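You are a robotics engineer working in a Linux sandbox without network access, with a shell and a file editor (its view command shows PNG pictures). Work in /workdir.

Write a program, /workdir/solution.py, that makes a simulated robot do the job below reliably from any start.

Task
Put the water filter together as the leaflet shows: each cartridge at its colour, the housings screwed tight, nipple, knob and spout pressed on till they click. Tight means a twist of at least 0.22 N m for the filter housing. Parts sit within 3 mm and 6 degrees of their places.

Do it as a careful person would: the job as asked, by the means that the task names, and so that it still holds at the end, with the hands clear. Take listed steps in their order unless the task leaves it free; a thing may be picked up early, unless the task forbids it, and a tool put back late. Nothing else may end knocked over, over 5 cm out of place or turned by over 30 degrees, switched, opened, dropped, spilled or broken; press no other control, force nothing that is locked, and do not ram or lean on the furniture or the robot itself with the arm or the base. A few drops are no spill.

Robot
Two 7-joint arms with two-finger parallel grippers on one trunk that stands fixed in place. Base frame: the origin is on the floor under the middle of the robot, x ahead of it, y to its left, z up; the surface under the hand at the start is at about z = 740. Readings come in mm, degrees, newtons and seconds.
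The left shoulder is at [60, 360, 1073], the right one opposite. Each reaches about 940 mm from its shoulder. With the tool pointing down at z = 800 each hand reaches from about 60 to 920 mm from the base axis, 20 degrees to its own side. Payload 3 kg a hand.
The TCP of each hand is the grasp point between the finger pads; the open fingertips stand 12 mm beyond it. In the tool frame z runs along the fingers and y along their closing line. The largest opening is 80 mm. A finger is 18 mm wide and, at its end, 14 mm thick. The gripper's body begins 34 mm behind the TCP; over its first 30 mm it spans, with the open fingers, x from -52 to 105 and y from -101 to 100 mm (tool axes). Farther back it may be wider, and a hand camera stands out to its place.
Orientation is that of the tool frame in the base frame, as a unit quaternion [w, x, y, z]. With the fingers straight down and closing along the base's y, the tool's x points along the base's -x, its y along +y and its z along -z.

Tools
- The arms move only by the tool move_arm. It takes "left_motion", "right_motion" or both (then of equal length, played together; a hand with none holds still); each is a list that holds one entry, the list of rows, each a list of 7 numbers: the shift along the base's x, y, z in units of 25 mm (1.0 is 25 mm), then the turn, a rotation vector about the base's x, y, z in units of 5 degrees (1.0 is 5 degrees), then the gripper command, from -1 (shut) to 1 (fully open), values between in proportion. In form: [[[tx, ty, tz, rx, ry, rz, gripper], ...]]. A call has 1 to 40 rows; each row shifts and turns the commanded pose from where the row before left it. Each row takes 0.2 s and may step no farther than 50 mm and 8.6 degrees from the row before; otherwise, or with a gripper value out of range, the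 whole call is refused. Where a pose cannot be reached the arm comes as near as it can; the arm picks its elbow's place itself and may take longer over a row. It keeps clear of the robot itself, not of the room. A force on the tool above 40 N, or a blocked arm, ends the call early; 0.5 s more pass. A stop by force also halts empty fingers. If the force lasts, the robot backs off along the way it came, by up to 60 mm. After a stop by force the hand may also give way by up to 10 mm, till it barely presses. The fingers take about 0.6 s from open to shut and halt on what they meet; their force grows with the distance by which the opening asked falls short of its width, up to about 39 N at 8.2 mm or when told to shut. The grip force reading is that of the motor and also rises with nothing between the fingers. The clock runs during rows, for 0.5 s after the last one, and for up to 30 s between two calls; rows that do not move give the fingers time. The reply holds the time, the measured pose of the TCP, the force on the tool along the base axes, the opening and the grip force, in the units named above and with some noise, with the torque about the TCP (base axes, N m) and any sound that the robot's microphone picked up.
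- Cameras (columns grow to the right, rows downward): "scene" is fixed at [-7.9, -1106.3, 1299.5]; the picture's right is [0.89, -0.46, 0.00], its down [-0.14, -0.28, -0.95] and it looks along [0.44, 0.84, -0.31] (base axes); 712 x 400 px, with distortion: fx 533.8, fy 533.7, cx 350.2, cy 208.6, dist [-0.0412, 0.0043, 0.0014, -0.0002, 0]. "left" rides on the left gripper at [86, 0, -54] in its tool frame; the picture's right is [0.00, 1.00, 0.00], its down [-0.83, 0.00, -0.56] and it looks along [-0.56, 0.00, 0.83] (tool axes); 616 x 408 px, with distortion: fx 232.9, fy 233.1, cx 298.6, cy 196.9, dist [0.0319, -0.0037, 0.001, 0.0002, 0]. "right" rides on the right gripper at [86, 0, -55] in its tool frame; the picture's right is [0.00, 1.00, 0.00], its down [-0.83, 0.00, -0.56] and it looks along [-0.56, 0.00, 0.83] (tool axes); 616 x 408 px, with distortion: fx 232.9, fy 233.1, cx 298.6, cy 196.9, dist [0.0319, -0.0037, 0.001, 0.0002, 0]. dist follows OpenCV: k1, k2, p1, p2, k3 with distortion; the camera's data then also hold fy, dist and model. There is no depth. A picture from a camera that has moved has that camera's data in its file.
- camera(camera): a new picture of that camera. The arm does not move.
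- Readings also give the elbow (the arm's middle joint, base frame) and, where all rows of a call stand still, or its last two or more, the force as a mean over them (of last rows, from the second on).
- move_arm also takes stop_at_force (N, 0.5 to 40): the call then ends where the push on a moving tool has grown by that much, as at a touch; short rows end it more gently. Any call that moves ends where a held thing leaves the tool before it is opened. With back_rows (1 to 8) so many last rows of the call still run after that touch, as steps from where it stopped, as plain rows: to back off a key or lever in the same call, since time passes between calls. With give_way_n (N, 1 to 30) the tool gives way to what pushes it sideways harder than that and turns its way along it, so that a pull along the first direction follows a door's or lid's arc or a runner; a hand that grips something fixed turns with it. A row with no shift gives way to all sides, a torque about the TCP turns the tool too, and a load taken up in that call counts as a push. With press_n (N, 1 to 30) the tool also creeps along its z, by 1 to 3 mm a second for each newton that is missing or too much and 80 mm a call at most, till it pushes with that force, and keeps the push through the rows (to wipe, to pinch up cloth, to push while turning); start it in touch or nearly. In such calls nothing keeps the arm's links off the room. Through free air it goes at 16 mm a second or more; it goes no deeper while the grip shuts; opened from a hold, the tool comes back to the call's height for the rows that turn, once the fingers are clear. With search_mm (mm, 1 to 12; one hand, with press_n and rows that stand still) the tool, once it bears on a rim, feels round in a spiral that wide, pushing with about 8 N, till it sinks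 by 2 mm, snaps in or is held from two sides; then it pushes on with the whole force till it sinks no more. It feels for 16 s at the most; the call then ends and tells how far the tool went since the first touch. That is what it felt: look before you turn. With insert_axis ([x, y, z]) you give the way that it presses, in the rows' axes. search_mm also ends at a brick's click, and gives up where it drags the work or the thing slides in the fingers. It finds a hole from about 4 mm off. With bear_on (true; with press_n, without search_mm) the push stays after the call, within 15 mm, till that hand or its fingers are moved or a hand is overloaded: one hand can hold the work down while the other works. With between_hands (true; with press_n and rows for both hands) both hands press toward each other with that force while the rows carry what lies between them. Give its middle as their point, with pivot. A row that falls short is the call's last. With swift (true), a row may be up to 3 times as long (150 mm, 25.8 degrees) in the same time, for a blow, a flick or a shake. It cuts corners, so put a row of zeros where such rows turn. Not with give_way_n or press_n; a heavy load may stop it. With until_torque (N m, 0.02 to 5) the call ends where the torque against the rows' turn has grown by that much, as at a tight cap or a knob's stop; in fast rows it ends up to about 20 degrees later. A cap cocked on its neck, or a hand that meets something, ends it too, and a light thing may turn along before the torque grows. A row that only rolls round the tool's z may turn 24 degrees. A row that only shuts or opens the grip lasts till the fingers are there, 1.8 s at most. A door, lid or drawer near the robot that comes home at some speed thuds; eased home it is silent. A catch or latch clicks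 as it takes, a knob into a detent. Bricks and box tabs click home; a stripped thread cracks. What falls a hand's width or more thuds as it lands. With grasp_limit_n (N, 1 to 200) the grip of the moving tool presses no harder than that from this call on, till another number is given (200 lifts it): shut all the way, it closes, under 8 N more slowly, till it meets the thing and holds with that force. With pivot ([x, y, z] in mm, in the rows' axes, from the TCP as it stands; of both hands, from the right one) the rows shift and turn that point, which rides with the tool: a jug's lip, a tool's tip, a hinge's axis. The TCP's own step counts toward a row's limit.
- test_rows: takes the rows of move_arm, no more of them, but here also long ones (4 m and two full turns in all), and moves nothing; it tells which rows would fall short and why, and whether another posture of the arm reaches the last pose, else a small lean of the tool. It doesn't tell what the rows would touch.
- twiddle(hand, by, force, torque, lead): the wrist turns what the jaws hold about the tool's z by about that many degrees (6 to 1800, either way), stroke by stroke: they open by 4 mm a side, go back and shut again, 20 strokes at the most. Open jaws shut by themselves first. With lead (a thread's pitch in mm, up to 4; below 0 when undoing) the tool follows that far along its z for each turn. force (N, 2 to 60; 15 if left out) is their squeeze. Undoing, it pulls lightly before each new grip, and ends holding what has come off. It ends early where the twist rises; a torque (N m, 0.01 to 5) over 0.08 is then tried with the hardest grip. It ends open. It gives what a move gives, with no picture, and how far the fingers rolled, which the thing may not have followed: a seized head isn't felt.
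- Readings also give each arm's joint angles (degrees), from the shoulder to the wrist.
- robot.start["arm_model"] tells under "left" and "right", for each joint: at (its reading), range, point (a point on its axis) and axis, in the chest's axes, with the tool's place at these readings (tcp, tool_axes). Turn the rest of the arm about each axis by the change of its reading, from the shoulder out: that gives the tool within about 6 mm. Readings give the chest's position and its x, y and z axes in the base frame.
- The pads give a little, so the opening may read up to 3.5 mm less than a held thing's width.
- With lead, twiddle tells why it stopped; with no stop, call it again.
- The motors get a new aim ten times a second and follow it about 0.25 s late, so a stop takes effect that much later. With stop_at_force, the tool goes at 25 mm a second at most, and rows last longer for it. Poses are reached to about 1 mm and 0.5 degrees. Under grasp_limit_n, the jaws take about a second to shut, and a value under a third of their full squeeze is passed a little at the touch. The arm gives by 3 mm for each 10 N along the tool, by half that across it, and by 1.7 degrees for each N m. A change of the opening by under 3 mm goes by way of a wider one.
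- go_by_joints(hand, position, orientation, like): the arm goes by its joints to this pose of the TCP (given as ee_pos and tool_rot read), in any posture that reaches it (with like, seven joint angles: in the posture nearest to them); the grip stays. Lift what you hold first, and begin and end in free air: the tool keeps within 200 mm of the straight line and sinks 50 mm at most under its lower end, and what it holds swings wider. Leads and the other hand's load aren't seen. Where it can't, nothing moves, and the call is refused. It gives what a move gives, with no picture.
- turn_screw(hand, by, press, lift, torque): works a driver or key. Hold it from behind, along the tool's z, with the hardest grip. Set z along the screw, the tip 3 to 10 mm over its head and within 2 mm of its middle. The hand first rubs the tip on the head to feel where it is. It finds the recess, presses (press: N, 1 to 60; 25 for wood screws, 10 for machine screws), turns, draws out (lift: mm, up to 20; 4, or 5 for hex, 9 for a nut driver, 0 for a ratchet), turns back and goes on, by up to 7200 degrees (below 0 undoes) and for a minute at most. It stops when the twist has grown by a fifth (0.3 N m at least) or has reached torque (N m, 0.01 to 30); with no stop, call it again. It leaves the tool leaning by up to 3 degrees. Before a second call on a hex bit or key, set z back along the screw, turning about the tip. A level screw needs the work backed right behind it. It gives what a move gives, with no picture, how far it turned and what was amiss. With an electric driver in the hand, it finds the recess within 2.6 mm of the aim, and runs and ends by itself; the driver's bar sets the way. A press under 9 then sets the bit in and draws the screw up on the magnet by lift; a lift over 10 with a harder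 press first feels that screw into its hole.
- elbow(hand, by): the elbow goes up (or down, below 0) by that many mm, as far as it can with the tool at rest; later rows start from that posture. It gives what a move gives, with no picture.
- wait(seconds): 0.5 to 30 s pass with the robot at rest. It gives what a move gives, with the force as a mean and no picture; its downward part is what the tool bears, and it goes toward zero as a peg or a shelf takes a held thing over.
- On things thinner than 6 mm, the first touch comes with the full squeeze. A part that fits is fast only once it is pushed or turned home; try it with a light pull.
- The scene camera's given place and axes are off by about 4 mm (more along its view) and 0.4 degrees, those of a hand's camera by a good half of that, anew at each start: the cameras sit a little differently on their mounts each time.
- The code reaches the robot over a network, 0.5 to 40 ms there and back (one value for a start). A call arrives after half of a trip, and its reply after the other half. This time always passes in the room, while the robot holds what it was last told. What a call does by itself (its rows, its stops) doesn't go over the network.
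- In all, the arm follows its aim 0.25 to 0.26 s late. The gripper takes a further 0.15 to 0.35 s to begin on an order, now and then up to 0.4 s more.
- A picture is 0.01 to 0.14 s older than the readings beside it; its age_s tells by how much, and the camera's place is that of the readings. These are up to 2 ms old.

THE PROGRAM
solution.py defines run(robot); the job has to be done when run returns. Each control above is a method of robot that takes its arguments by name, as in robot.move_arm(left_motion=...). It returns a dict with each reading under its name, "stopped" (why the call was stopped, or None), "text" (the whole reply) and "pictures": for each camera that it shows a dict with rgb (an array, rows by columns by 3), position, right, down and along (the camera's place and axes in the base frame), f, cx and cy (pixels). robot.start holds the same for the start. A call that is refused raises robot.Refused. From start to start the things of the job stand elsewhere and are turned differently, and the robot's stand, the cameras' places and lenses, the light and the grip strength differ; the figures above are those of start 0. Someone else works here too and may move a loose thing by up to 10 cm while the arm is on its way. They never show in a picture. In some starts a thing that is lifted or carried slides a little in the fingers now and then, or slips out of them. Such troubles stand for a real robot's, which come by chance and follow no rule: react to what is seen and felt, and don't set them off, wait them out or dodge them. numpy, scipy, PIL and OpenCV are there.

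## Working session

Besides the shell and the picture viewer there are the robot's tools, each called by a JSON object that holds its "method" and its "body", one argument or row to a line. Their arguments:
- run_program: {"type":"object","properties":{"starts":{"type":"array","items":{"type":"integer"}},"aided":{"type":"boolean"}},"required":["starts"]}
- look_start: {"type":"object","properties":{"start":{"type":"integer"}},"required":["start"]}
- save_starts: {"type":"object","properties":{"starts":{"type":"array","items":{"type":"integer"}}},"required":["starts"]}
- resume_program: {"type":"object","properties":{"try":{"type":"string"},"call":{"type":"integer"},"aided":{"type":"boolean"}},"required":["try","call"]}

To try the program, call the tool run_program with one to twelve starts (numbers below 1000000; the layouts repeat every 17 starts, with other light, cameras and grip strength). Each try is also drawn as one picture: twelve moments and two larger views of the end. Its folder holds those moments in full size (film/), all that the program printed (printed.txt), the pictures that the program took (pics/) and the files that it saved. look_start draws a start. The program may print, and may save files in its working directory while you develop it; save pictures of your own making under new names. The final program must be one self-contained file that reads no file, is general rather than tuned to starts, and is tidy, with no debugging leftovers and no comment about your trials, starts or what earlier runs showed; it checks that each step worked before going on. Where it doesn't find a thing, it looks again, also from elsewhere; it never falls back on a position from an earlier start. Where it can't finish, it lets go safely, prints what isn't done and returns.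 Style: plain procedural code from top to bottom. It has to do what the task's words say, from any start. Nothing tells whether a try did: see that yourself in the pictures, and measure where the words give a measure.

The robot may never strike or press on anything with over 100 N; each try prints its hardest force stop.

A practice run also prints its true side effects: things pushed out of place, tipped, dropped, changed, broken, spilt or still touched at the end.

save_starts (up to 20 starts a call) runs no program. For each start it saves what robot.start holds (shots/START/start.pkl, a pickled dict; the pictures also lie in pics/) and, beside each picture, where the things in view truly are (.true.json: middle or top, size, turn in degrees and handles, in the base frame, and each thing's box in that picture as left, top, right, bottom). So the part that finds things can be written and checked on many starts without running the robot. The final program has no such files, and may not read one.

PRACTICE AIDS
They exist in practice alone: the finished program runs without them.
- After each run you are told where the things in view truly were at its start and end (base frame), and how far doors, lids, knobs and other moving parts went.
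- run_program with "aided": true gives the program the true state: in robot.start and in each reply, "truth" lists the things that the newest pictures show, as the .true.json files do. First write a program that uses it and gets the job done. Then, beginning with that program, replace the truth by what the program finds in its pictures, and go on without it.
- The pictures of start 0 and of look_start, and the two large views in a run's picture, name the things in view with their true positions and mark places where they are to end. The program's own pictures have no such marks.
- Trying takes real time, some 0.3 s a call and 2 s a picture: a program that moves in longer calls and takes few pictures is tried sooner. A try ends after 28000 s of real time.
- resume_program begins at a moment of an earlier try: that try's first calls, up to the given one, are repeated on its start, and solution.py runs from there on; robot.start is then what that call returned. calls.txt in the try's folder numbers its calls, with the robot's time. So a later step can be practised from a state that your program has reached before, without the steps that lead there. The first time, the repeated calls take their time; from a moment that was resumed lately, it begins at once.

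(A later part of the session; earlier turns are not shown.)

```bash
cd /workdir && cat src/c_search.py src/d_plan.py
```

```text
# ---------------------------------------------------------------- finding things

FLAT = ('base', 'board', 'leaflet')
FIXTURES = ('racks', 'socket')
RESTING = (15, 15, 0.3, 0.05, 0.05, 8)
FREE = (15, 15, 6, 12, 12, 15)
WORK_AREA = (vec(250, -850), vec(1150, 850))


def orientations(kind):
    """The ways in which a thing may stand or lie, in groups that differ only by a turn about the vertical."""
    if kind in FLAT:
        groups = [(0, 0, {'base': range(0, 360, 4), 'board': range(-180, 0, 4), 'leaflet': range(-130, -50, 3)}[kind])]
    elif kind == 'spout':
        groups = [(0, 0, range(0, 360, 12))] + [(88, spin, range(0, 360, 6)) for spin in (0, 180)]
    elif kind == 'ring':
        groups = [(0, 0, [0])] + [(tilt, 0, range(0, 360, 40)) for tilt in (15, 32)]
    elif kind in CARTRIDGES:
        groups = [(0, 0, [0]), (90, 0, range(0, 180, 10)), (72, 0, range(0, 360, 15)), (50, 0, range(0, 360, 20))]
    elif kind == 'knob':
        groups = [(0, 0, [0]), (23, 0, range(0, 360, 45)), (90, 0, range(0, 180, 20))]
    else:
        groups = [(0, 0, [0]), (180, 0, [0])] + [(tilt, 0, range(0, 360, 12)) for tilt in (90, 72, 108)]
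    return [turn(np.outer(yaws, UP)) @ turn((0, tilt, 0)) @ turn((0, 0, spin)) for tilt, spin, yaws in groups]


def level_at(points, items):
    """The height of the flat surface under each point: the table, a board, a rack or the base."""
    level = np.full(points.shape[:-1], TABLE)
    for item in items:
        for middle, _, half, is_round, _ in SHAPES[item['kind']]['solids'] if item['kind'] != 'leaflet' else ():
            inside = (abs((points - item['pos']) @ item['rot'] - middle) < half)[..., :2].all(-1) & (not is_round)
            level = np.maximum(level, inside * (TABLE + middle[2] + half[2]))
    return level


def candidates(kind, rots, views, known, area):
    """The best places in an area for a thing in some orientations, by colours and edges, with their scores."""
    spots = SHAPES[kind]['spots']
    step = {'board': 8, 'leaflet': 9, 'base': 5, 'housing': 5, 'ring': 3, 'nipple': 3}.get(kind, 4)
    levels = (0,) if kind in FLAT else (0, BOARD, 2 * BOARD, DECK) if kind == 'ring' else (0, BOARD, DECK)
    heights = TABLE + vec(*levels) - (0 if kind in FLAT else underside(kind, rots[0])) + rots[0, 2] @ spots[0][0]
    anchors = lattice(*(np.arange(low, high, step) for low, high in zip(*area)), heights)
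    for leaflet in (other for other in known if other['kind'] == 'leaflet'):
        behind = (anchors - leaflet['pos']) @ leaflet['rot'] + vec(0, 96, 0)
        anchors = anchors[(behind[:, 1] < 0) | (abs(behind[:, 0]) > 210 + behind[:, 1] / 4)]
    share = colour_share(views, anchors, spots[0][1])
    seeds = np.flatnonzero(share > 0.45)
    seeds = seeds[gap(anchors[seeds], [other for other in known if other['kind'] not in FIXTURES], 2) > 1]
    found = [(np.zeros((1, 3)), rots[:1], np.zeros(1))]
    for batch in np.array_split(seeds, 1 + len(seeds) * len(rots) // 150000):
        which, way = np.repeat(batch, len(rots)), np.tile(np.arange(len(rots)), len(batch))
        total = share[which]
        for count, (spot, colour) in enumerate(spots[1:], 2):
            total = total + colour_share(views, anchors[which] + (rots @ (spot - spots[0][0]))[way], colour)
            keep = total > (0.35 if len(rots) == 1 else 0.55) * count - 0.1
            which, way, total = which[keep], way[keep], total[keep]
        if len(which):
            pos = anchors[which] - (rots @ spots[0][0])[way]
            score = edge_share(views, kind, pos, rots, way) * np.sqrt(total / len(spots))
            keep = np.argsort(-score)[:2000]
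            found.append((pos[keep], rots[way[keep]], score[keep]))
    return found


def rate(item, views):
    """A fitted thing with how sure it is, by its edges, its colours and how much of it is in sight."""
    colours = [colour_share(views, point_of(item, *spot), colour) for spot, colour in SHAPES[item['kind']]['spots']]
    return dict(item, sure=item['match'] * item['seen'] / (item['seen'] + 0.25) * min(1, np.mean(colours) / 0.6))


def settle(item, views, others):
    """Fits a thing as standing or lying flat if it nearly does, and else freely."""
    if item['kind'] in FLAT:
        return fit(item, views, others + [seated(seat, item) for seat in filled if item['kind'] == 'base'], RESTING)
    item = fit(item, views, others, FREE)
    kind, axis = item['kind'], item['rot'][:, 2]
    level = level_at(middle_of(item), others)
    for direction in () if kind == 'spout' else (UP, -UP, unit(axis * vec(1, 1, 0))):
        lean = swing(axis, direction)
        if norm(lean) < (9 if kind in ('knob', 'ring') else 4 if direction[2] else 2.5):
            flat = dict(item)
            displace(flat, np.r_[0, 0, 0, lean], middle_of(flat), np.eye(3))
            height = flat['pos'][2] + underside(kind, flat['rot']) - level
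            flat['pos'] = flat['pos'] - UP * height * (abs(height) < (12 if kind in CARTRIDGES and direction[2] else 4.5))
            return fit(flat, views, others, RESTING, (2.5, 2))
    return item


def is_clear_of(item, others):
    """Whether a thing could be where it seems to be, without sinking into the table or into other things."""
    if item['kind'] in FLAT:
        return gap(item['pos'] + UP, others, 60) > 50
    solids = SHAPES[item['kind']]['solids']
    points = np.array([point_of(item, *middle) for middle, _, _, _, _ in solids])
    room = gap(points, [other for other in others if other['kind'] not in FIXTURES], 30)
    room -= [min(half) for _, _, half, _, _ in solids]
    twins = [other for other in others if other['kind'] == item['kind'] and norm(middle_of(other) - middle_of(item)) < 25]
    return room.min() > -4 and not twins and item['pos'][2] + underside(item['kind'], item['rot']) > TABLE - 5


def search(kind, count, views, known, area=WORK_AREA):
    """Up to so many things of a kind, apart from the known things: standing ones first, then lying ones."""
    fitted, found = [], []
    groups = orientations(kind)
    for stage in (groups[:1], groups[1:]) if len(groups) > 1 and kind != 'knob' else (groups,):
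        rough = [batch for rots in stage for batch in candidates(kind, rots, views, known, area)]
        pos, rot, score = (np.concatenate(column) for column in zip(*rough))
        tips = pos + rot @ SHAPES[kind]['low'] if kind in FLAT + ('spout',) else pos + rot[:, :, 2] * height_of(kind)
        for _ in range(4 + 3 * count):
            best = score.argmax()
            if score[best] < 0.12:
                break
            fitted.append(rate(settle(thing(kind, pos[best], rot[best]), views, known), views))
            if kind == 'housing' and fitted[-1]['sure'] > 0.3:
                fitted.append(rate(settle(reversed_part(fitted[-1]), views, known), views))
            score[(norm(pos - pos[best]) < 7.5) & (norm(tips - tips[best]) < 7.5)] = 0
            score[norm(pos + tips - pos[best] - tips[best]) < 70] *= 0.75
        found = []
        for item in sorted(fitted, key=lambda item: -item['sure']):
            if item['sure'] > 0.4 and len(found) < count and is_clear_of(item, known + found):
                found.append(item)
        if len(found) == count and found[-1]['sure'] > (0.45 if kind == 'spout' else 0.56):
            break
    return found


# ---------------------------------------------------------------- planning
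# A tool pose is (place, axes). A hold is a tool pose in the frame of the part that it grips.

UPPER_ARM, FOREARM, FULL_STRETCH = 326.6, 392.8, 712.0
SPINS = np.arange(0, 360, 10)

# For each part: its width between the pads, the squeeze, the heights on its axis at which it may be
# gripped, and the largest slant between its axis and the fingers with which it is put in place.
GRIPS = {
    'ring': dict(width=55, squeeze=25, heights=[10.5], slant=0),
    'housing': dict(width=54, squeeze=200, heights=[117, 63, 11], slant=0),
    'nipple': dict(width=22, squeeze=200, heights=[17], slant=45),
    'knob': dict(width=28, squeeze=200, heights=[15], slant=45),
    'spout': dict(width=11, squeeze=200, heights=[151, 120], slant=90),
}
GRIPS.update({name: dict(width=35, squeeze=200, heights=[86, 52], slant=45) for name in CARTRIDGES})
shoulders = {}


def balls(low, high, radius):
    """Balls that fill a box, as rows of x, y, z and radius."""
    low, high = vec(*low) + radius, vec(*high) - radius
    centres = lattice(*(np.linspace(a, b, 1 + int(np.ceil((b - a) / radius / 1.5))) for a, b in zip(low, high)))
    return np.c_[centres, np.full(len(centres), radius)]


def posture(hand, place, axes):
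    """For tool poses, with the elbow up: the wrist's middle, its hinge, the forearm's direction, and the
    angles by which the wrist is bent and twisted."""
    fingers = axes[..., 2]
    out = unit((place - 207 * fingers - shoulders[hand]) * vec(1, 1, 0))
    for _ in range(3):
        wrist = place - 207 * fingers - 88 * out
        span = wrist - shoulders[hand]
        ahead = unit(span * vec(1, 1, 0))
        cosine = (norm(span) ** 2 + FOREARM ** 2 - UPPER_ARM ** 2) / (2 * norm(span) * FOREARM)
        dip = (np.arccos(np.clip(cosine, -1, 1)) - np.arcsin(unit(span)[..., 2]) + np.radians(12))[..., None]
        forearm = ahead * np.cos(dip) - UP * np.sin(dip)
        hinge = np.cross(forearm, fingers)
        hinge = unit(hinge * np.sign(np.sum(hinge * np.cross(UP, ahead), -1) + 0.3 * norm(hinge))[..., None]
                     + 0.1 * np.cross(UP, ahead))
        out = unit(np.cross(fingers, hinge))
    bend = np.degrees(np.arctan2(np.sum(forearm * out, -1), np.sum(forearm * fingers, -1)))
    twist = np.degrees(np.arctan2(-np.sum(axes[..., 1] * out, -1), -np.sum(axes[..., 0] * out, -1)))
    return wrist, hinge, forearm, bend, wrapped(twist + 45 * SIDES[hand])


def hand_balls(hand, place, axes, openings):
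    """The hand and the wrist at many tool poses as balls, with radii that include a margin."""
    finger = np.vstack([balls(*box, 4) for box in FINGER])
    parts = [np.c_[side, finger[:, 3]] for opening in openings for side in both_fingers(finger[:, :3], opening)]
    parts += [balls(*box, 12) + vec(0, 0, 0, 6) for box in BODY] + [FLANGE + vec(0, 0, 0, 8)]
    local = np.vstack(parts)
    wrist, hinge, forearm, _, _ = posture(hand, place, axes)
    links = [wrist + k * hinge for k in (-75, 0, 75)] + [wrist + k * hinge - 90 * forearm for k in (-50, 50)]
    centres = np.concatenate([local[:, :3] @ axes.transpose(0, 2, 1) + place[:, None], np.stack(links, 1)], 1)
    return centres, np.r_[local[:, 3], [75] * len(links)]


def pose_costs(hand, place, axes, openings, others, part=None, lift=60):
    """How awkward each tool pose is, coming straight down to it: infinite if out of reach or touching something."""
    cost = (norm(swing(-UP, axes[..., 2])) / 30) ** 2 + 8 * axes[:, 2, 1] ** 2
    cost += (np.maximum(45 - axes[:, 2] @ CAMERA_PLACE, 0) / 14) ** 2
    cost[(axes[:, 2, 2] > -0.2) | (place[:, 1] * SIDES[hand] < -420)] = np.inf
    for height in (0, lift):
        wrist, _, _, bend, twist = posture(hand, place + height * UP, axes)
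        stretch = norm(wrist - shoulders[hand])
        cost += (np.maximum(stretch - 680, 0) / 30) ** 2 + (np.maximum(24 - bend, 0) / 8) ** 2 + (twist / 150) ** 4
        cost[(stretch > FULL_STRETCH) | (stretch < 260) | (bend < 0) | (bend > 150) | (abs(twist) > 150)] = np.inf
    for height in (0, 25, 55):
        alive = np.flatnonzero(np.isfinite(cost))
        if not len(alive):
            break
        centres, radii = hand_balls(hand, place[alive] + height * UP, axes[alive], openings)
        cost[alive[(centres[..., 2] - radii).min(1) < TABLE + 0.5]] = np.inf
        for other in others:
            if height == 0 or other['kind'] == 'spout':
                room = room_around(centres, radii, [other], 24)
                near = 0 if other['kind'] == 'board' else 3 * (1 - room / 24) ** 2
                cost[alive] += np.where(room < 0.5, np.inf, near)
        if part is not None:
            cost[alive[room_around(centres[:, radii > 5], radii[radii > 5] - 4, [part], 1) < 0]] = np.inf
    return cost


def room_around(centres, radii, items, limit):
    """For each row of balls, how far the nearest of them stays from the things, up to a limit."""
    return np.min([gap(centres[:, radii == radius], items, limit + radius).min(1) - radius for radius in set(radii)], 0)


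def styles_of(kind):
    """The ways to grip a part: slant of the fingers to its axis, height on it, and how far the pads stay back."""
    slants = [0] if kind == 'ring' else range(-135, 136, 15)
    return [(slant, height, back) for slant in slants for height in GRIPS[kind]['heights'] for back in (0, 2.5, 6)
            if (height == GRIPS[kind]['heights'][0] or abs(slant) >= 60) and (kind != 'ring' or back < 3)]


def hold_of(style, spin):
    slant, height, back = style
    axes = turn(np.multiply.outer(spin, UP)) @ turn((0, slant, 0)) @ DOWN
    return height * UP - back * axes[..., 2], axes


def tool_pose(part, hold):
    return hold[0] @ part['rot'].T + part['pos'], part['rot'] @ hold[1]


def hold_costs(hand, part, others):
    """How awkward it is to grip a part or to let go of it, for each style and each spin round its axis."""
    kind, grip = part['kind'], GRIPS[part['kind']]
    styles = styles_of(kind)
    seated = 'seat' in part
    if kind == 'ring' and seated:
        part = dict(part, pos=part['pos'] + 2.5 * UP)
    costs = np.full((len(styles), len(SPINS)), np.inf)
    for k, (slant, height, back) in enumerate(styles):
        if abs(slant) <= grip['slant'] or not seated:
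            place, axes = tool_pose(part, hold_of(styles[k], SPINS))
            costs[k] = pose_costs(hand, place, axes, (grip['width'], grip['width'] + 16), others, part,
                                  135 if kind == 'housing' and seated else 60)
            costs[k] += back / 5 + (height != grip['heights'][0]) + (slant != 0) * (1.0 if seated else 0.2)
    if kind == 'spout':
        costs += np.where(SPINS % 90, np.inf, np.where(SPINS % 180, 0, 4) + 6 * (SPINS == 90))
    return costs


def squared_up(part):
    """The same round part, with its y axis level, so that the fingers can close level across it."""
    if part['kind'] == 'spout':
        return part
    return dict(part, rot=turn(heading(part['rot'][:, 2]) * UP) @ turn((0, tilt_of(part), 0)))


def station(part, others, lean=0):
    """A pose of a part with the costs of taking it from there and of leaving it there, perhaps leaning."""
    part = squared_up(part)
    take = {hand: hold_costs(hand, part, others) for hand in HANDS}
    if not lean:
        return dict(part=part, take=take, left_as=part, leave=take)
    leaning = rested(part['kind'], middle_of(part), part['rot'] @ turn((0, lean, 0)), others)
    return dict(part=part, take=take, left_as=leaning, leave={hand: hold_costs(hand, leaning, others) for hand in HANDS})


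def rested(kind, spot, rot, others):
    """A part that rests with its middle over a spot."""
    pos = spot - rot[:, 2] * height_of(kind) / 2
    pos[2] = level_at(spot, others) - underside(kind, rot)
    return thing(kind, pos, rot)


def carry_plan(source, target):
    """The cheapest way for one hand to take a part from one station to another."""
    kind, plans = source['part']['kind'], []
    for hand in HANDS:
        spin_apart = abs(wrapped(SPINS[:, None] - SPINS + heading(source['part']['rot'][:, 1])
                                 - heading(target['left_as']['rot'][:, 1])))
        turning = np.where(SPINS[:, None] == SPINS, 0, np.inf) if kind == 'spout' else spin_apart / 300
        total = source['take'][hand][:, :, None] + target['leave'][hand][:, None, :] + turning
        style, first, last = np.unravel_index(total.argmin(), total.shape)
        goal = dict(target['left_as'], rot=target['left_as']['rot'] @ turn((SPINS[last] - SPINS[first]) * UP))
        stays = norm((goal['pos'] - source['part']['pos'])[:2]) < 5
        plans.append(dict(cost=total.min() + stays * (-10 if 'seat' in goal else 3), hand=hand, part=source['part'], goal=goal,
                          hold=hold_of(styles_of(kind)[style], SPINS[first])))
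    return min(plans, key=cost_of)


def cost_of(plan):
    return plan['cost']


def free_spots(others, radius, count):
    """Level places on or between the boards with room round them, the roomiest first and well apart."""
    corners = [point_of(item, x, y, 0)[:2] for item in others if item['kind'] in ('base', 'board')
               for x, y, _ in lattice(*zip(SHAPES[item['kind']]['low'], SHAPES[item['kind']]['high']))]
    hull = cv2.convexHull(np.array(corners, np.float32))
    spots = lattice(np.arange(380, 860, 15), np.arange(-600, 601, 15), [0])
    inside = np.array([cv2.pointPolygonTest(hull, (x, y), True) for x, y, _ in spots])
    spots[:, 2] = level_at(spots, others)
    level = (level_at(spots[:, None] + circle(radius + 8, 0, 12), others) == spots[:, 2:]).all(1)
    room = gap(spots + 12 * UP, [item for item in others if item['kind'] != 'board'], 150)
    merit = np.where(level & (inside > radius + 15) & (room > radius + 14), room + np.minimum(inside, 80), -np.inf)
    merit -= abs(spots[:, 1]) / 4
    chosen = []
    while len(chosen) < count and np.isfinite(merit.max()):
        chosen.append(spots[merit.argmax()])
        merit[norm(spots - chosen[-1]) < 70] = -np.inf
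    return chosen


def sources_of(part, others):
    """The stations from which a loose part can be taken. A cartridge is alike at both ends."""
    if part['kind'] in CARTRIDGES and tilt_of(part) > 40:
        return [station(part, others), station(reversed_part(part), others)]
    return [station(part, others)]


def stopovers(kind, others, lying):
    """Stations at which a part can be set down to be gripped anew, standing or lying."""
    lean = 20 if kind in ('knob', 'nipple') else 0
    if not lying:
        return [] if kind == 'spout' else [
            station(rested(kind, spot, turn(yaw * UP) @ turn((0, 0.01, 0)), others), others, tilt)
            for k, spot in enumerate(free_spots(others, GRIPS[kind]['width'] / 2, 12))
            for yaw, tilt in [(0, 0)] + [(yaw, lean) for yaw in range(0, 360, 90) if lean and k < 3]]
    return [station(rested(kind, spot, turn(yaw * UP) @ turn((0, 90, 0)) @ turn(spin * UP), others), others, lean)
            for spot in free_spots(others, height_of(kind) / 2 + 5, 3) if kind != 'ring'
            for yaw in range(0, 360, 45) for spin in ((0, 180) if kind == 'spout' else (0,))]


def roundabout_plan(sources, targets, others):
    """The first leg of the cheapest way to a seat on which the part is set down once or twice."""
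    kind, stops, plan = sources[0]['part']['kind'], [], dict(cost=np.inf)
    for lying in (False, True):
        stops += stopovers(kind, others, lying)
        onward = [min(carry_plan(stop, target)['cost'] for target in targets) for stop in stops]
        for _ in range(2):
            for source in sources:
                for stop, rest in zip(stops, onward):
                    leg = carry_plan(source, stop)
                    plan = min(plan, dict(leg, cost=leg['cost'] + rest + 6), key=cost_of)
            if np.isfinite(plan['cost']):
                return plan
            onward = [min([own] + [carry_plan(stop, then)['cost'] + rest + 6 for then, rest in zip(stops, onward)
                                   if np.isfinite(rest)]) for stop, own in zip(stops, onward)]
    return plan


def plan_step(seats, things):
    """The next carry toward filling one of the seats, or None. A part that is in the way is moved aside."""
    def without(*items):
        return [other for other in things if not any(other is item for item in items)]

    def best_plan(part, others, direct):
        sources = sources_of(part, others)
        targets = [station(seat, others) for seat in seats if seat['kind'] == part['kind']]
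        if direct or not any(np.isfinite(cost).any() for source in sources for cost in source['take'].values()):
            plan = min((carry_plan(source, target) for source in sources for target in targets), key=cost_of)
        else:
            plan = roundabout_plan(sources, targets, others)
        on_base = level_at(middle_of(part), others) > TABLE + DECK - 1
        return dict(plan, loose=part, cost=plan['cost'] - 15 * on_base)

    loose = [item for item in things if item['kind'] in GRIPS and 'seat' not in item]
    wanted = [part for part in loose if any(seat['kind'] == part['kind'] for seat in seats)]
    plan = dict(cost=np.inf)
    for direct in (True, False):
        for part in wanted:
            if direct or plan['cost'] > 22:
                plan = min(plan, best_plan(part, without(part), direct), key=cost_of)
    if np.isfinite(plan['cost']):
        return plan
    pairs = [(norm(middle_of(part) - middle_of(other)), k) for part in wanted for k, other in enumerate(loose)
             if other is not part]
    for distance, k in sorted(pairs):
        others = without(loose[k])
        legs = [carry_plan(source, stop) for source in sources_of(loose[k], others) if distance < 190
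                for stop in stopovers(loose[k]['kind'], others, False)
                if min(norm(middle_of(stop['part']) - middle_of(part)) for part in wanted) > max(150, distance + 40)]
        plan = min(legs + [plan], key=cost_of)
        if np.isfinite(plan['cost']):
            return dict(plan, loose=loose[k])
    return None


def steer(hand, pose):
    """A tool pose as six numbers that can be blended: its place, its lean, and its yaw within the wrist's range."""
    place, axes = pose
    lean = swing(-UP, axes[:, 2])
    expected = heading(place - shoulders[hand]) + posture(hand, place, axes)[4] - 45 * SIDES[hand]
    return np.r_[place, lean[:2], expected + wrapped(heading(turn(-lean) @ -axes[:, 0]) - expected)]


def blend(hand, poses, stride=45.0, least=1):
    """The places and axes, in steps that fit into a row each, of a way through some tool poses."""
    marks = [steer(hand, pose) for pose in poses]
    way = [marks[0]]
    for a, b in zip(marks, marks[1:]):
        count = int(np.ceil(max(least, norm((b - a)[:3]) / stride, (norm((b - a)[3:5]) + abs(b - a)[5]) / 8.4)))
        way += list(np.linspace(a, b, count + 1)[1:])
    way = np.array(way)
    return way[:, :3], turn(way[:, 3:] * vec(1, 1, 0)) @ turn(way[:, 3:] * UP) @ DOWN


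def route(hand, start, end, things, load=None):
    """Tool poses that lead up, across and down, no higher than it takes to clear everything."""
    def raised(pose, height):
        place = vec(*pose[0][:2], max(height, pose[0][2]))
        excess = norm(posture(hand, place, pose[1])[0] - shoulders[hand]) - FULL_STRETCH
        return place - max(excess, 0) * 1.1 * unit((place - shoulders[hand]) * vec(1, 1, 0)), pose[1]

    for height in np.arange(min(start[0][2], end[0][2], 1100), 1161, 20):
        poses = [raised(start, height), raised(end, height)]
        places, axes = blend(hand, poses, 20)
        centres, radii = hand_balls(hand, places, axes, (20, 80))
        if load is not None:
            centres = np.concatenate([centres, load @ axes.transpose(0, 2, 1) + places[:, None]], 1)
            radii = np.r_[radii, np.full(len(load), 4.0)]
        if room_around(centres, radii, things, 20).min() > 15 and (centres[..., 2] - radii).min() > TABLE + 20:
            break
    return poses + [end]
```

```bash
cd /workdir && cat src/e_move.py
```

```text
# ---------------------------------------------------------------- moving

PARKED = {hand: (vec(400, 640 * SIDES[hand], 1120), DOWN) for hand in HANDS}
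STILL = np.zeros((1, 6))
readings = {}
openings = {}
things = []


class Setback(Exception):
    """Something did not go as planned, so the table has to be looked over again."""


def note(reply):
    readings.clear()
    readings.update(reply)
    return reply.get('stopped')


def pose_of(hand):
    w, x, y, z = readings[hand + '_tool_rot']
    return vec(*readings[hand + '_ee_pos']), Rotation.from_quat([x, y, z, w]).as_matrix()


def above(pose, height):
    return pose[0] + height * UP, pose[1]


def play(robot, motions, **options):
    """Plays rows of shifts and turns for one hand or both. Gives the reason if they were stopped."""
    count = max(len(rows) for rows in motions.values())
    for first in range(0, count, 40):
        for hand, rows in motions.items():
            rows = np.pad(rows, ((0, count - len(rows)), (0, 0)))[first:first + 40] / vec(25, 25, 25, 5, 5, 5)
            options[hand + '_motion'] = [np.c_[rows, np.full(len(rows), openings[hand] / 40 - 1)].tolist()]
        if note(robot.move_arm(**options)):
            return readings['stopped']
    return None


def go(robot, ways, stride=45):
    """Moves one hand or both through tool poses in free air, with a short halt at each."""
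    motions = {}
    for hand, poses in ways.items():
        places, axes = blend(hand, [pose_of(hand)] + [pose for pose in poses for _ in range(2)], stride)
        motions[hand] = np.c_[np.diff(places, axis=0), turn_of(axes[1:] @ axes[:-1].transpose(0, 2, 1))]
    if play(robot, motions):
        raise Setback('a move was stopped: ' + readings['stopped'])
    for hand, poses in ways.items():
        place, axes = pose_of(hand)
        if norm(place - poses[-1][0]) > 15 or norm(turn_of(axes @ poses[-1][1].T)) > 5:
            raise Setback(f'the {hand} hand fell short of its aim')


def raise_elbow(robot, hand):
    """Brings the elbow up again if it has swung aside."""
    ahead = unit((posture(hand, *pose_of(hand))[0] - shoulders[hand]) * vec(1, 1, 0))
    if abs(np.cross(UP, ahead) @ (vec(*readings[hand + '_elbow']) - shoulders[hand])) > 100:
        note(robot.elbow(hand=hand, by=300))


def travel(robot, hand, pose, load=None):
    go(robot, {hand: route(hand, pose_of(hand), pose, things, load)})
    raise_elbow(robot, hand)


def park(robot, hand):
    if norm(pose_of(hand)[0] - PARKED[hand][0]) > 20:
        travel(robot, hand, PARKED[hand])


def align(robot, hand, pose, point, tolerance):
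    """Goes to a tool pose close by, and nudges the hand till a point that rides with it is in its place."""
    tip = (point - pose[0]) @ pose[1]
    go(robot, {hand: [pose]}, 12)
    for _ in range(6):
        place, axes = pose_of(hand)
        miss = (point - place - axes @ tip)[:2]
        if norm(miss) < tolerance or play(robot, {hand: [np.r_[0.5 * miss, 0, 0, 0, 0]]}):
            break


def feel(robot, hand, rise, step, force):
    """Goes straight up or down in steps till the hand meets a force, and tells whether it did."""
    count = int(abs(rise) / step) + 1
    return play(robot, {hand: [np.r_[rise / count * UP, 0, 0, 0]] * count}, stop_at_force=force)


def set_fingers(robot, hand, opening, squeeze=200):
    openings[hand] = min(opening, 80)
    play(robot, {hand: STILL}, grasp_limit_n=squeeze)


def look(robot, hand):
    picture = robot.camera(camera=hand)['pictures'][hand]
    return make_view(hand, picture, readings[hand + '_ee_pos'], readings[hand + '_opening'])


# ---------------------------------------------------------------- knowing where things are

COUNTS = {'base': 1, 'leaflet': 1, 'board': 2, 'ring': 3, 'housing': 3, **dict.fromkeys(CARTRIDGES[::-1], 1),
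          'nipple': 1, 'spout': 1, 'knob': 1}
VIEWPOINTS = [(470, 155, 1170, 24), (640, 155, 1140, 14), (640, -155, 1140, 14), (470, -155, 1170, 24)]
VIEW_SHIFTS = [(0, 315, 0), (-40, 420, -30), (25, 250, -30), (-90, 500, 0)]
CLOSE_BY = (1.5, 1.5, 0.1, 0.02, 0.02, 2)


def of_kind(kind):
    return [item for item in things if item['kind'] == kind]


def the_base():
    return of_kind('base')[0]


def forget(item):
    things[:] = [other for other in things if other is not item]


def fit_on_seat(seat, views):
    """Fits a part that is on its seat's axis, for its height and its tilt."""
    part = seated(seat, the_base())
    fits = [fit(thing(part['kind'], part['pos'] + rise * UP, part['rot']), views, things,
                (0.2, 0.2, 0.2, 0.4, 0.4, 2), (6, 3, 2), part['pos']) for rise in (0, 5, 10)]
    return rate(max(fits, key=lambda item: item['match'] - norm(item['pos'] - part['pos']) / 70), views)


def seems_gone(item, views):
    """Whether the place of a thing is in plain sight, and the thing is not there."""
    if any(norm((other['pos'] - item['pos'])[:2]) < 5 for other in of_kind('housing') if other is not item):
        return False
    item = fit(item, views, things, (3, 3, 1, 1, 1, 3), (6, 3, 2))
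    return item['seen'] > 0.6 and item['match'] < 0.25


def take_views(robot, shift):
    views = []
    for x, y, z, lean in VIEWPOINTS:
        axes = turn((0, lean, 0)) @ DOWN
        place = vec(x, y, z) - axes @ CAMERA_PLACE
        go(robot, {hand: [(place + vec(*shift) * vec(1, SIDES[hand], 1), axes)] for hand in HANDS})
        views += [look(robot, hand) for hand in HANDS]
    if not cameras['left']['cast']:
        for view in views[:2]:
            find_fingers(view)
        calibrate(views, [])
    return views


def find_kind(kind, views):
    """Adds the things of a kind that are not known yet. A part that has left its seat counts as loose again."""
    doubted = [item for item in of_kind(kind) if 'seat' in item and seems_gone(item, views)]
    middles = [point_of(item, 80, -36, 0)[:2] for item in of_kind('socket') if kind == 'spout']
    for area in [(middle - 25, middle + 25) for middle in middles] + [WORK_AREA]:
        wanted = COUNTS[kind] - len(of_kind(kind)) + len(doubted)
        found = search(kind, wanted, views, things, area) if wanted else []
        for seat in open_seats() if wanted and of_kind('base') else ():
            if seat[0] == kind:
                part = fit_on_seat(seat, views)
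                if part['sure'] > 0.5:
                    found = [part] + [item for item in found if norm(middle_of(item) - middle_of(part)) > 25]
        for item in found[:wanted]:
            things.append(item)
            if kind == 'base':
                things.extend(seated(seat, item) for seat in filled)
            if kind == 'board':
                fixtures = [fit(dict(item, kind=name), views, things, (1, 1, 0.1, 0.01, 0.01, 0.3), (2, 2))
                            for name in FIXTURES]
                things.append(max(fixtures, key=lambda fixture: fixture['match']))
    for item in doubted:
        if len(of_kind(kind)) > COUNTS[kind]:
            filled.remove(item['seat'])
            forget(item)


def survey(robot, turn_number):
    """Looks the table over with both hands, and again from other places while something is missing."""
    for hand in HANDS:
        park(robot, hand)
        openings[hand] = 80
    things.clear()
    for k in range(3):
        views = take_views(robot, VIEW_SHIFTS[(turn_number + k) % len(VIEW_SHIFTS)])
        for kind in COUNTS:
            find_kind(kind, views)
        if turn_number + k == 0:
            calibrate(views, [item for item in things if tilt_of(item) < 1
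                              and item['kind'] in ('base', 'board', 'ring', 'housing', 'nipple', 'knob')])
        if all(len(of_kind(kind)) == count for kind, count in COUNTS.items()):
            break
    if not of_kind('base'):
        raise Setback('the filter base was not found')


def refit(item, view, others):
    """Fits a resting thing anew in one close view."""
    fits = [fit(item, [view], others, CLOSE_BY, reaches) for reaches in ((4, 2.5, 2), (10, 6, 4, 2.5, 2))]
    return rate(max(fits, key=lambda fitted: fitted['match']), [view])


def follow_base(view, held):
    """Fits the base anew, and moves the seated parts with it. Where the housings hide it, they vouch for it."""
    base = the_base()
    fitted = refit(base, view, things + [held])
    if fitted['seen'] < 0.06 and not any(seems_gone(item, [view]) for item in of_kind('housing')):
        return
    if fitted['match'] < 0.4:
        raise Setback('the base is no longer where it was')
    base.update(fitted)
    for item in things:
        if 'seat' in item:
            item.update(seated(item['seat'], base))


def look_closely(robot, hand, part):
    """Fits a loose part anew from close by."""
    view = look(robot, hand)
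    fitted = refit(part, view, things)
    if fitted['sure'] < 0.3 or norm(middle_of(fitted) - middle_of(part)) > 9:
        raise Setback(f"the {part['kind']} is no longer where it was")
    return fitted, view


def find_bore(robot, knob):
    """Looks at an end of the knob to tell its plain top from its bored underside."""
    poses = [(middle_of(knob) + height * UP, turn(yaw * UP) @ DOWN) for height in (60, 90, 140) for yaw in SPINS]
    places, axes = (np.array(column) for column in zip(*poses))
    facing = abs(unit(places + axes @ CAMERA_PLACE - middle_of(knob)) @ knob['rot'][:, 2])
    costs = {hand: pose_costs(hand, places, axes, (80,), things, lift=0) + places[:, 2] / 30 - 30 * np.minimum(facing, 0.75)
             for hand in HANDS}
    hand = min(HANDS, key=lambda hand: costs[hand].min())
    if not np.isfinite(costs[hand].min()):
        raise Setback('the knob is out of reach')
    take_turn(robot, hand)
    travel(robot, hand, poses[costs[hand].argmin()])
    fitted, view = look_closely(robot, hand, knob)
    if (view['eye'] - fitted['pos']) @ fitted['rot'][:, 2] < 0:
        fitted = reversed_part(fitted)
    face = np.vstack([circle(radius, height_of('knob'), 12) for radius in (1.5, 3, 4.5, 7)])
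    light = read_map(view, view['measures']['light'], face @ fitted['rot'].T + fitted['pos'])[0]
    uneven = np.std(light - face @ np.linalg.lstsq(face, light, rcond=None)[0])
    knob.update(reversed_part(fitted) if uneven > 0.07 else fitted, bore_found=True)


def take_turn(robot, hand):
    """Parks the other hand, and has this one open wide on its next move."""
    park(robot, HANDS[1 - HANDS.index(hand)])
    openings[hand] = 80
```

```bash
cd /workdir && cat src/f_job.py; cat dbg.py build.py ed.py dev.py
```

```text
# ---------------------------------------------------------------- handling a part

# How far above its seat a part meets what it goes over.
MOUTHS = {'ring': 14, 'housing': 9, **dict.fromkeys(CARTRIDGES, 16), **dict.fromkeys(PINS, 14)}
TIGHT = 0.33
PITCH = 3
IN_FINGERS = (0.25, 0.1, 0.2, 0.3, 1, 1)


def is_held(plan):
    hand = plan['hand']
    return openings[hand] == 0 and abs(readings[hand + '_opening'] - GRIPS[plan['part']['kind']]['width']) < 7


def check_held(plan):
    if not is_held(plan):
        raise Setback(f"the {plan['part']['kind']} is not in the fingers")


def held_part(plan):
    place, axes = pose_of(plan['hand'])
    rot = axes @ plan['hold'][1].T
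    return thing(plan['part']['kind'], place - rot @ plan['hold'][0], rot)


def height_over(plan, goal):
    return held_part(plan)['pos'][2] - goal['pos'][2]


def load_of(plan):
    """Points on the held part, in the tool frame."""
    points = [middle + circle(half[0], z, 8) @ axes.T for middle, axes, half, _, _ in SHAPES[plan['part']['kind']]['solids']
              for z in np.linspace(-half[2], half[2], 1 + int(half[2] / 8))]
    return (np.vstack(points) - plan['hold'][0]) @ plan['hold'][1]


def grip(robot, plan):
    """Goes to a loose part, makes sure that it and its neighbours are still there, and grips it."""
    hand, loose, kind = plan['hand'], plan['loose'], plan['loose']['kind']
    take_turn(robot, hand)
    travel(robot, hand, above(tool_pose(plan['part'], plan['hold']), 60))
    fitted, view = look_closely(robot, hand, loose)
    for item in things:
        if item['kind'] in GRIPS and plan['wary'] and norm(item['pos'] - loose['pos']) < 250 and seems_gone(item, [view]):
            raise Setback(f"the {item['kind']} is no longer where it was")
    change = fitted['rot'] @ loose['rot'].T
    plan['part'] = thing(kind, fitted['pos'] + change @ (plan['part']['pos'] - loose['pos']), change @ plan['part']['rot'])
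    pose = tool_pose(plan['part'], plan['hold'])
    openings[hand] = GRIPS[kind]['width'] + 16
    go(robot, {hand: [above(pose, 50)]})
    if feel(robot, hand, -45, 5, 6):
        raise Setback(f'the hand touched something on its way to the {kind}')
    align(robot, hand, pose, pose[0], 1)
    set_fingers(robot, hand, 0, GRIPS[kind]['squeeze'])
    check_held(plan)
    forget(loose)


def release(robot, plan):
    hand = plan['hand']
    set_fingers(robot, hand, GRIPS[plan['part']['kind']]['width'] + 16)
    go(robot, {hand: [above(pose_of(hand), 55)]}, 14)


def check_grip(robot, plan):
    """Looks how the part lies in the fingers, where it may have slid or swung."""
    check_held(plan)
    view, (place, axes) = look(robot, plan['hand']), pose_of(plan['hand'])
    guesses = []
    for x, z, angle in lattice((0, -4, 4), (0, 4, 8, 12), (0, -7, 7, -14, 14)):
        part = held_part(plan)
        displace(part, np.r_[x * np.cross(axes[:, 1], UP) - z * UP, angle * axes[:, 1]], place, np.eye(3))
        part = fit(part, [view], things, IN_FINGERS, (7, 4, 2), place, axes)
        guesses.append((part['match'] - 0.04 * norm(vec(x, z, angle)) ** 0.4, part))
    part = max(guesses, key=lambda guess: guess[0])[1]
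    if part['match'] < 0.25:
        raise Setback(f"the {part['kind']} lies askew in the fingers")
    plan['hold'] = (place - part['pos']) @ part['rot'], part['rot'].T @ axes
    return view


def set_down(robot, plan, goal):
    """Puts the held part down on a free spot."""
    hand, kind = plan['hand'], goal['kind']
    travel(robot, hand, above(tool_pose(goal, plan['hold']), 40), load_of(plan))
    if goal is plan['goal']:
        check_grip(robot, plan)
    align(robot, hand, above(tool_pose(goal, plan['hold']), 33), goal['pos'] + 33 * UP, 1)
    if not feel(robot, hand, -25, 3, 4):
        feel(robot, hand, -16, 1, 3)
    release(robot, plan)
    axis = goal['rot'][:, 2]
    rest = swing(axis, UP if axis[2] > 0.7 else unit(axis * vec(1, 1, 0)))
    things.append(rested(kind, middle_of(goal), turn(rest) @ goal['rot'], things))


def aim(robot, plan, height):
    """Looks at the base and the held part together, and brings the part to a height right over its seat."""
    goal, base = plan['goal'], the_base()
    spin = base['rot'].T @ goal['rot']
    view = check_grip(robot, plan)
    follow_base(view, held_part(plan))
    goal.update(seated(goal['seat'], base), rot=base['rot'] @ spin)
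    align(robot, plan['hand'], above(tool_pose(goal, plan['hold']), height), goal['pos'] + height * UP, 0.55)


def lower_onto_seat(robot, plan):
    """Lowers the held part over its boss, spigot or pin, feeling round for it if it lands on top."""
    hand, goal, kind = plan['hand'], plan['goal'], plan['goal']['kind']
    mouth, over = MOUTHS[kind], height_of(CARTRIDGES[0]) * (kind == 'housing')
    travel(robot, hand, above(tool_pose(goal, plan['hold']), mouth + over + 22), load_of(plan))
    if over:
        aim(robot, plan, mouth + over + 8)
        if feel(robot, hand, -20, 2, 4) or feel(robot, hand, mouth + 15 - height_over(plan, goal), 5, 5):
            raise Setback('the housing did not go over the cartridge')
    for _ in range(3):
        aim(robot, plan, mouth + 4)
        feel(robot, hand, -mouth - 12, 1, 7)
        check_held(plan)
        if height_over(plan, goal) > mouth - (1 if over else 6):
            play(robot, {hand: np.repeat(STILL, 4, 0)}, press_n=8, search_mm=4, insert_axis=[0, 0, -1])
        if height_over(plan, goal) < mouth - (0 if over else 6):
            return
        go(robot, {hand: [above(pose_of(hand), 18)]}, 6)
    raise Setback(f'the {kind} did not go onto its seat')


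def is_fast(robot, plan):
    """Tries the held part with a light pull."""
    return bool(feel(robot, plan['hand'], 5, 0.4, 3.5)) and is_held(plan)


def click_home(robot, plan):
    for force in (12, 20, 28):
        feel(robot, plan['hand'], -6 - force / 2, 0.7, force)
        if is_fast(robot, plan):
            return
    raise Setback(f"the {plan['goal']['kind']} did not click home")


def screw_tight(robot, plan, started):
    """Lets the housing settle on its thread and screws it down. Takes it in hand again if it jams or doesn't bite."""
    hand = plan['hand']
    set_fingers(robot, hand, 70)
    cap = point_of(plan['goal'], 0, 0, GRIPS['housing']['heights'][0] + 7)
    align(robot, hand, (cap, turn(heading(-pose_of(hand)[1][:, 0]) * UP) @ DOWN), cap, 0.55)
    stopped = note(robot.twiddle(hand=hand, by=1080, force=30, torque=TIGHT, lead=PITCH))
    tight, turned = 'torque' in (stopped or ''), abs(readings.get('fingers rolled', 0))
    if tight and (started or turned > 500):
        return
    if tight:
        note(robot.twiddle(hand=hand, by=-turned - 180, force=40, lead=-PITCH))
    set_fingers(robot, hand, 0)
    raise Setback('the housing did not screw down')


def carry(robot, plan):
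    """Takes a part to its seat and fastens it there, or to the spot from which it is to be gripped anew."""
    hand, goal, kind = plan['hand'], plan['goal'], plan['goal']['kind']
    grip(robot, plan)
    started = norm((goal['pos'] - plan['part']['pos'])[:2]) < 5 and is_fast(robot, plan)
    if not started:
        if feel(robot, hand, 32, 4, 10):
            raise Setback(f'the {kind} did not come up')
        if 'seat' not in goal:
            set_down(robot, plan, goal)
            return
        lower_onto_seat(robot, plan)
    if kind == 'housing':
        screw_tight(robot, plan, started)
    if kind in PINS:
        click_home(robot, plan)
    release(robot, plan)
    view = look(robot, hand)
    follow_base(view, goal)
    part, home = fit_on_seat(goal['seat'], [view]), seated(goal['seat'], the_base())
    if part['match'] < 0.3 or norm(part['pos'] - home['pos']) > 3 or tilt_of(part) > 5:
        raise Setback(f'the {kind} does not look right on its seat')
    filled.append(goal['seat'])
    things.append(home)


def back_out(robot, plan):
    """After a setback, puts a part that is still in the hand back where it was, and lifts the hand clear."""
    hand = plan['hand']
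    try:
        if is_held(plan) and not is_fast(robot, plan):
            set_down(robot, plan, plan['part'])
    except (Setback, robot.Refused) as trouble:
        print('Could not put the part back:', trouble)
        if is_held(plan):
            feel(robot, hand, TABLE + 12 - pose_of(hand)[0][2], 3, 4)
    if openings[hand] == 0:
        set_fingers(robot, hand, readings[hand + '_opening'] + 16)
    feel(robot, hand, 50, 5, 15)


# ---------------------------------------------------------------- the job

def begin(robot):
    note(robot.start)
    things.clear()
    filled.clear()
    for hand in HANDS:
        shoulders[hand] = vec(*readings['chest position']) + vec(60, 360 * SIDES[hand], 0)
        cameras[hand].update(place=CAMERA_PLACE, axes=CAMERA_AXES, cast={})
        openings[hand] = 80


def run(robot):
    begin(robot)
    setbacks, in_a_row, surveyed = 0, 0, False
    for _ in range(70):
        plan = None
        try:
            if not surveyed:
                survey(robot, setbacks)
            surveyed, seats = True, open_seats()
            if not seats:
                break
            for knob in of_kind('knob'):
                if seats[0][0] == 'knob' and 'bore_found' not in knob:
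                    find_bore(robot, knob)
            plan = plan_step([seated(seat, the_base()) for seat in seats], things)
            if plan is None:
                raise Setback(f'no {seats[0][0]} was found that can be brought to its seat')
            plan['wary'] = in_a_row % 2 == 0
            carry(robot, plan)
            in_a_row, surveyed = 0, bool(open_seats())
        except (Setback, robot.Refused) as trouble:
            print('Looking again:', trouble)
            setbacks, in_a_row, surveyed = setbacks + 1, in_a_row + 1, False
            if plan:
                back_out(robot, plan)
            if in_a_row == 6:
                break
    for hand in HANDS:
        try:
            park(robot, hand)
        except (Setback, robot.Refused) as trouble:
            print('Could not park:', trouble)
    missing = [seat[0] for step in STEPS for seat in step if seat not in filled]
    print('Not done: ' + ', '.join(missing) if missing else 'The water filter is put together.')


# ======== development wrapper
import pickle as _pk, time as _time, traceback as _tb
_L = open('log.txt', 'w', buffering=1)
_D = dict(n=0, pic=0, truth=None, t0=_time.time())
_KIND = {'filter base':'base','sealing ring':'ring','filter housing':'housing','hose nipple':'nipple','flow knob':'knob','swivel spout':'spout','parts board':'board'}
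def _log(*a): print(*a, file=_L)
def _f(v, n=1): return '[' + ' '.join(f'{x:.{n}f}' for x in v) + ']'
def _true(item):
    T = [t for t in _D['truth'] or [] if _KIND.get(t['name'], t['name']) == item['kind']]
    if not T: return ''
    c = point_of(item, 0, -28 * (item['kind'] == 'spout'), height_of(item['kind']) / 2)
    t = min(T, key=lambda t: norm(c - t['centre']))
    return f" err{_f(c - t['centre'])} truetilt{t['tilt']} yaw{t['yaw']}"
def _it(i): return f"{i['kind'][:7]} {_f(i['pos'])} t{tilt_of(i):.1f} m{i.get('match',0):.2f} s{i.get('seen',0):.1f} sure{i.get('sure',0):.2f}" + _true(i)
class _Robot:
    def __init__(s, r): s.r = r; s.start = r.start; s.Refused = r.Refused
    def __getattr__(s, name):
        def call(**kw):
            rep = getattr(s.r, name)(**kw); _D['n'] += 1
            if name == 'camera':
                h = kw['camera']; _D['pic'] += 1; _D['truth'] = rep.get('truth')
                p = dict(rep['pictures'][h], truth=rep.get('truth'), hand=h, read={k: v for k, v in readings.items() if k not in ('pictures', 'truth')},
                         things=things, cameras=cameras, plan=_D.get('plan'), filled=filled)
                p['rgb'] = cv2.imencode('.png', np.asarray(p['rgb']))[1]
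                _pk.dump(p, open(f"p{_D['pic']:03d}.pkl", 'wb')); _log(f"  #{_D['n']} pic {_D['pic']} {h}")
                return rep
            h = kw.get('hand') or ('left' if 'left_motion' in kw else 'right')
            o = {k: v for k, v in kw.items() if 'motion' not in k and k not in ('hand', 'insert_axis')}
            ex = ' | '.join(l.split('; the commanded')[0].replace('the force on the tool changed by as much as was asked', 'touch') for l in rep['text'].split('\n') if not l.startswith(('left_', 'right_', 'time', 'chest', 'left joints', 'right joints', 'stops so far')))
            _log(f"    #{_D['n']} t{rep.get('time',0):.0f} {h[0]} {name if name != 'move_arm' else len(kw[h + '_motion'][0])} {' '.join(f'{k[:5]}={v}' for k, v in o.items())} p{_f(rep[h+'_ee_pos'])} F{_f(rep[h+'_wrist_force'],0)} o{rep[h+'_opening']} j{_f(rep[h+'_joint angles'],0)} e{rep[h+'_elbow'][2]:.0f} {ex}" if h + '_ee_pos' in rep else f"    #{_D['n']} {name} {rep['text']}")
            return rep
        return call
def _wrap(name, after=None, before=None):
    old = globals()[name]
    def new(*a, **k):
        if before: before(*a, **k)
        r = old(*a, **k)
        if after: after(r, *a, **k)
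        return r
    globals()[name] = new
def _st(h, pose):
    s = steer(h, pose); return f"{_f(s[:3],0)} lean{np.hypot(*s[3:5]):.0f} yaw{s[5]:.0f}"
def _carry(robot, p):
    _D['plan'] = p; _D['hold'] = p['hold']
    _pk.dump(dict(things=things, filled=filled, cameras=cameras, openings=openings), open(f"state{_D['n']}.pkl", 'wb'))
    _log(f"CARRY #{_D['n']} real{_time.time()-_D['t0']:.0f} {p['part']['kind']} {p['hand']} c{p['cost']:.1f} h{p['hold'][0][2]:.0f} {_st(p['hand'], tool_pose(p['part'], p['hold']))} -> {_st(p['hand'], tool_pose(p['goal'], p['hold']))} {p['goal'].get('seat','')}")
def _grip(r, robot, p):
    h0, h1 = _D['hold'], p['hold']
    _log(f" inhand shift{_f((h0[0]-h1[0]) @ h0[1])} turn{_f(turn_of(h1[1].T @ h0[1]))} m{_D['best']:.2f}" + _true(held_part(p)))
def _fit(r, *a, **k): _D['fit'] = r; _D['best'] = max(_D.get('best', 0), r['match'])
_wrap('fit', _fit)
_wrap('carry', before=_carry)
_wrap('check_grip', _grip, lambda *a: _D.update(best=0))
_wrap('follow_base', lambda r, *a: _log(' base', _it(of_kind('base')[0]), f"h{heading(of_kind('base')[0]['rot'][:,0]):.1f}"))
_wrap('look_closely', lambda r, robot, hand, part: _log(' close', _it(r[0]), 'moved', _f(middle_of(r[0]) - middle_of(part))))
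_wrap('fit_on_seat', lambda r, seat, v: (len(v) == 1 or r['sure'] > .25) and _log(' onseat', _it(r), 'off', _f(r['pos'] - seated(seat, the_base())['pos'])))
_wrap('survey', lambda r, *a: _log('SURVEY', len(filled), ' | '.join(f"{i['kind'][:3]} {_f(i['pos'],0)} t{tilt_of(i):.0f} {i.get('sure',0):.2f}" for i in things if 'seat' not in i and i['kind'] not in FIXTURES)))
_print = print
def print(*a, **k):
    _print(*a, **k)
    if not k: _print('PRINT', *a, '| last fit', _it(_D['fit']) if 'fit' in _D else '', file=_L)
_run = run
def _resume(r, robot):
    if _STATE:
        s = _pk.loads(_STATE); things.extend(s['things']); filled.extend(s['filled']); cameras.update(s['cameras']); openings.update(s['openings'])
_wrap('begin', _resume)
_count = [0]
def _limit(*a):
    _count[0] += 1
    if _count[0] > _MAXSURVEY: raise SystemError('too many surveys')
_wrap('survey', before=_limit)
def run(robot):
    try: _run(_Robot(robot))
    except Exception: _log(_tb.format_exc()); _print(_tb.format_exc()[-600:])
import sys,glob
src=''.join(open(f).read() for f in sorted(glob.glob('/workdir/src/[a-z]_*.py')))
if sys.argv[1]=='final': open('/workdir/solution.py','w').write(src)
else:
    st=open(sys.argv[2],'rb').read() if len(sys.argv)>2 else None
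    open('/workdir/solution.py','w').write(src+open('/workdir/dbg.py').read()+f'_MAXSURVEY = {sys.argv[1]}\n_STATE = {st!r}\n')
import glob
def sub(old,new,count=1):
    hits=[f for f in sorted(glob.glob('/workdir/src/*.py')) if old in open(f).read()]
    assert len(hits)==1,(hits,old[:80])
    s=open(hits[0]).read(); assert count==0 or s.count(old)==count,(s.count(old),old[:80])
    open(hits[0],'w').write(s.replace(old,new))
def func(name,new):
    import re
    for f in sorted(glob.glob('/workdir/src/*.py')):
        s=open(f).read(); m=re.search(r'^def '+name+r'\(.*?(?=^\S|\Z)',s[:],re.S|re.M) if ('def '+name+'(') in s else None
        if m:
            a=m.start(); n=re.search(r'\n\n\n(?=\S)|\n*\Z',s[a:]); b=a+n.end()
            open(f,'w').write(s[:a]+(new.strip('\n')+'\n\n\n' if new.strip() else '')+s[b:]); return
    raise Exception(name)
import glob,pickle,time,types,sys,numpy as np,cv2
from data import *
from sheet import sheet
def source(): return ''.join(open(f).read() for f in sorted(glob.glob('/workdir/src/[a-z]_*.py')))
import os
with open(f'/workdir/main{os.getpid()}.tmp','w') as _o: _o.write(source())
os.replace(f'/workdir/main{os.getpid()}.tmp','/workdir/main.py')
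import main as M
np.set_printoptions(precision=2,suppress=True,linewidth=170)
def view(p):
    h=p['hand']; v=M.make_view(h,p,p['read'][h+'_ee_pos'],p['read'][h+'_opening']); v['truth']=p.get('truth'); return v
def reset():
    for h in M.HANDS: M.cameras[h].update(place=M.CAMERA_PLACE,axes=M.CAMERA_AXES,cast={})
KIND={'filter base':'base','sealing ring':'ring','filter housing':'housing','hose nipple':'nipple','flow knob':'knob','swivel spout':'spout','parts board':'board'}
def from_truth(t):
    k=KIND.get(t['name'],t['name']); R=M.turn((0,0,t['yaw'])); c=np.array(t['centre'],float)
    if k=='spout': c+=R@[0,28,0]
    c[2]=t['foot_top_z'][0]
    return M.thing(k,c,R)
def draw(v,items,s=1,others=None):
    im=cv2.resize(np.clip(v['image'],0,255).astype(np.uint8)[...,::-1],None,fx=s,fy=s,interpolation=cv2.INTER_CUBIC)
    fr=cv2.resize(v['free'].astype(np.uint8),im.shape[1::-1]); im[fr==0]=im[fr==0]*.75
    for it in items:
        X=M.visible_outline(v,it,items if others is None else others)[0]
        for u in M.to_pixels(v,X): cv2.circle(im,tuple(np.round(((u+.5)*s-.5)*16).astype(int).tolist()),10 if s<2 else 18,(0,255,0),-1,cv2.LINE_AA,4)
    return im[::-1,::-1].copy()
M.shoulders.update(left=M.vec(60,360,1073),right=M.vec(60,-360,1073))
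def pic(run,n):
    p=pickle.load(open(f'/workdir/runs/{run}/p{n:03d}.pkl','rb')); p['rgb']=cv2.imdecode(p['rgb'],1)
    for h in M.HANDS: M.cameras[h].update(p['cameras'][h])
    M.readings.update(p['read']); M.things[:]=p['things']; M.filled[:]=p['filled']
    return p,view(p)
def zoom(v,it,s=2,m=14,others=None):
    im=draw(v,[it],s,M.things if others is None else others)[::-1,::-1]
    U=M.to_pixels(v,M.visible_outline(v,it,[])[0]); lo=np.maximum(U.min(0)-m,0).astype(int)*s; hi=(U.max(0)+m).astype(int)*s
    return im[lo[1]:hi[1],lo[0]:hi[0]][::-1,::-1].copy()
def strip(ims,out='v/x.png'):
    h=max(i.shape[0] for i in ims); cv2.imwrite(out,np.hstack([cv2.copyMakeBorder(i,0,h-i.shape[0],0,4,0) for i in ims]))
```

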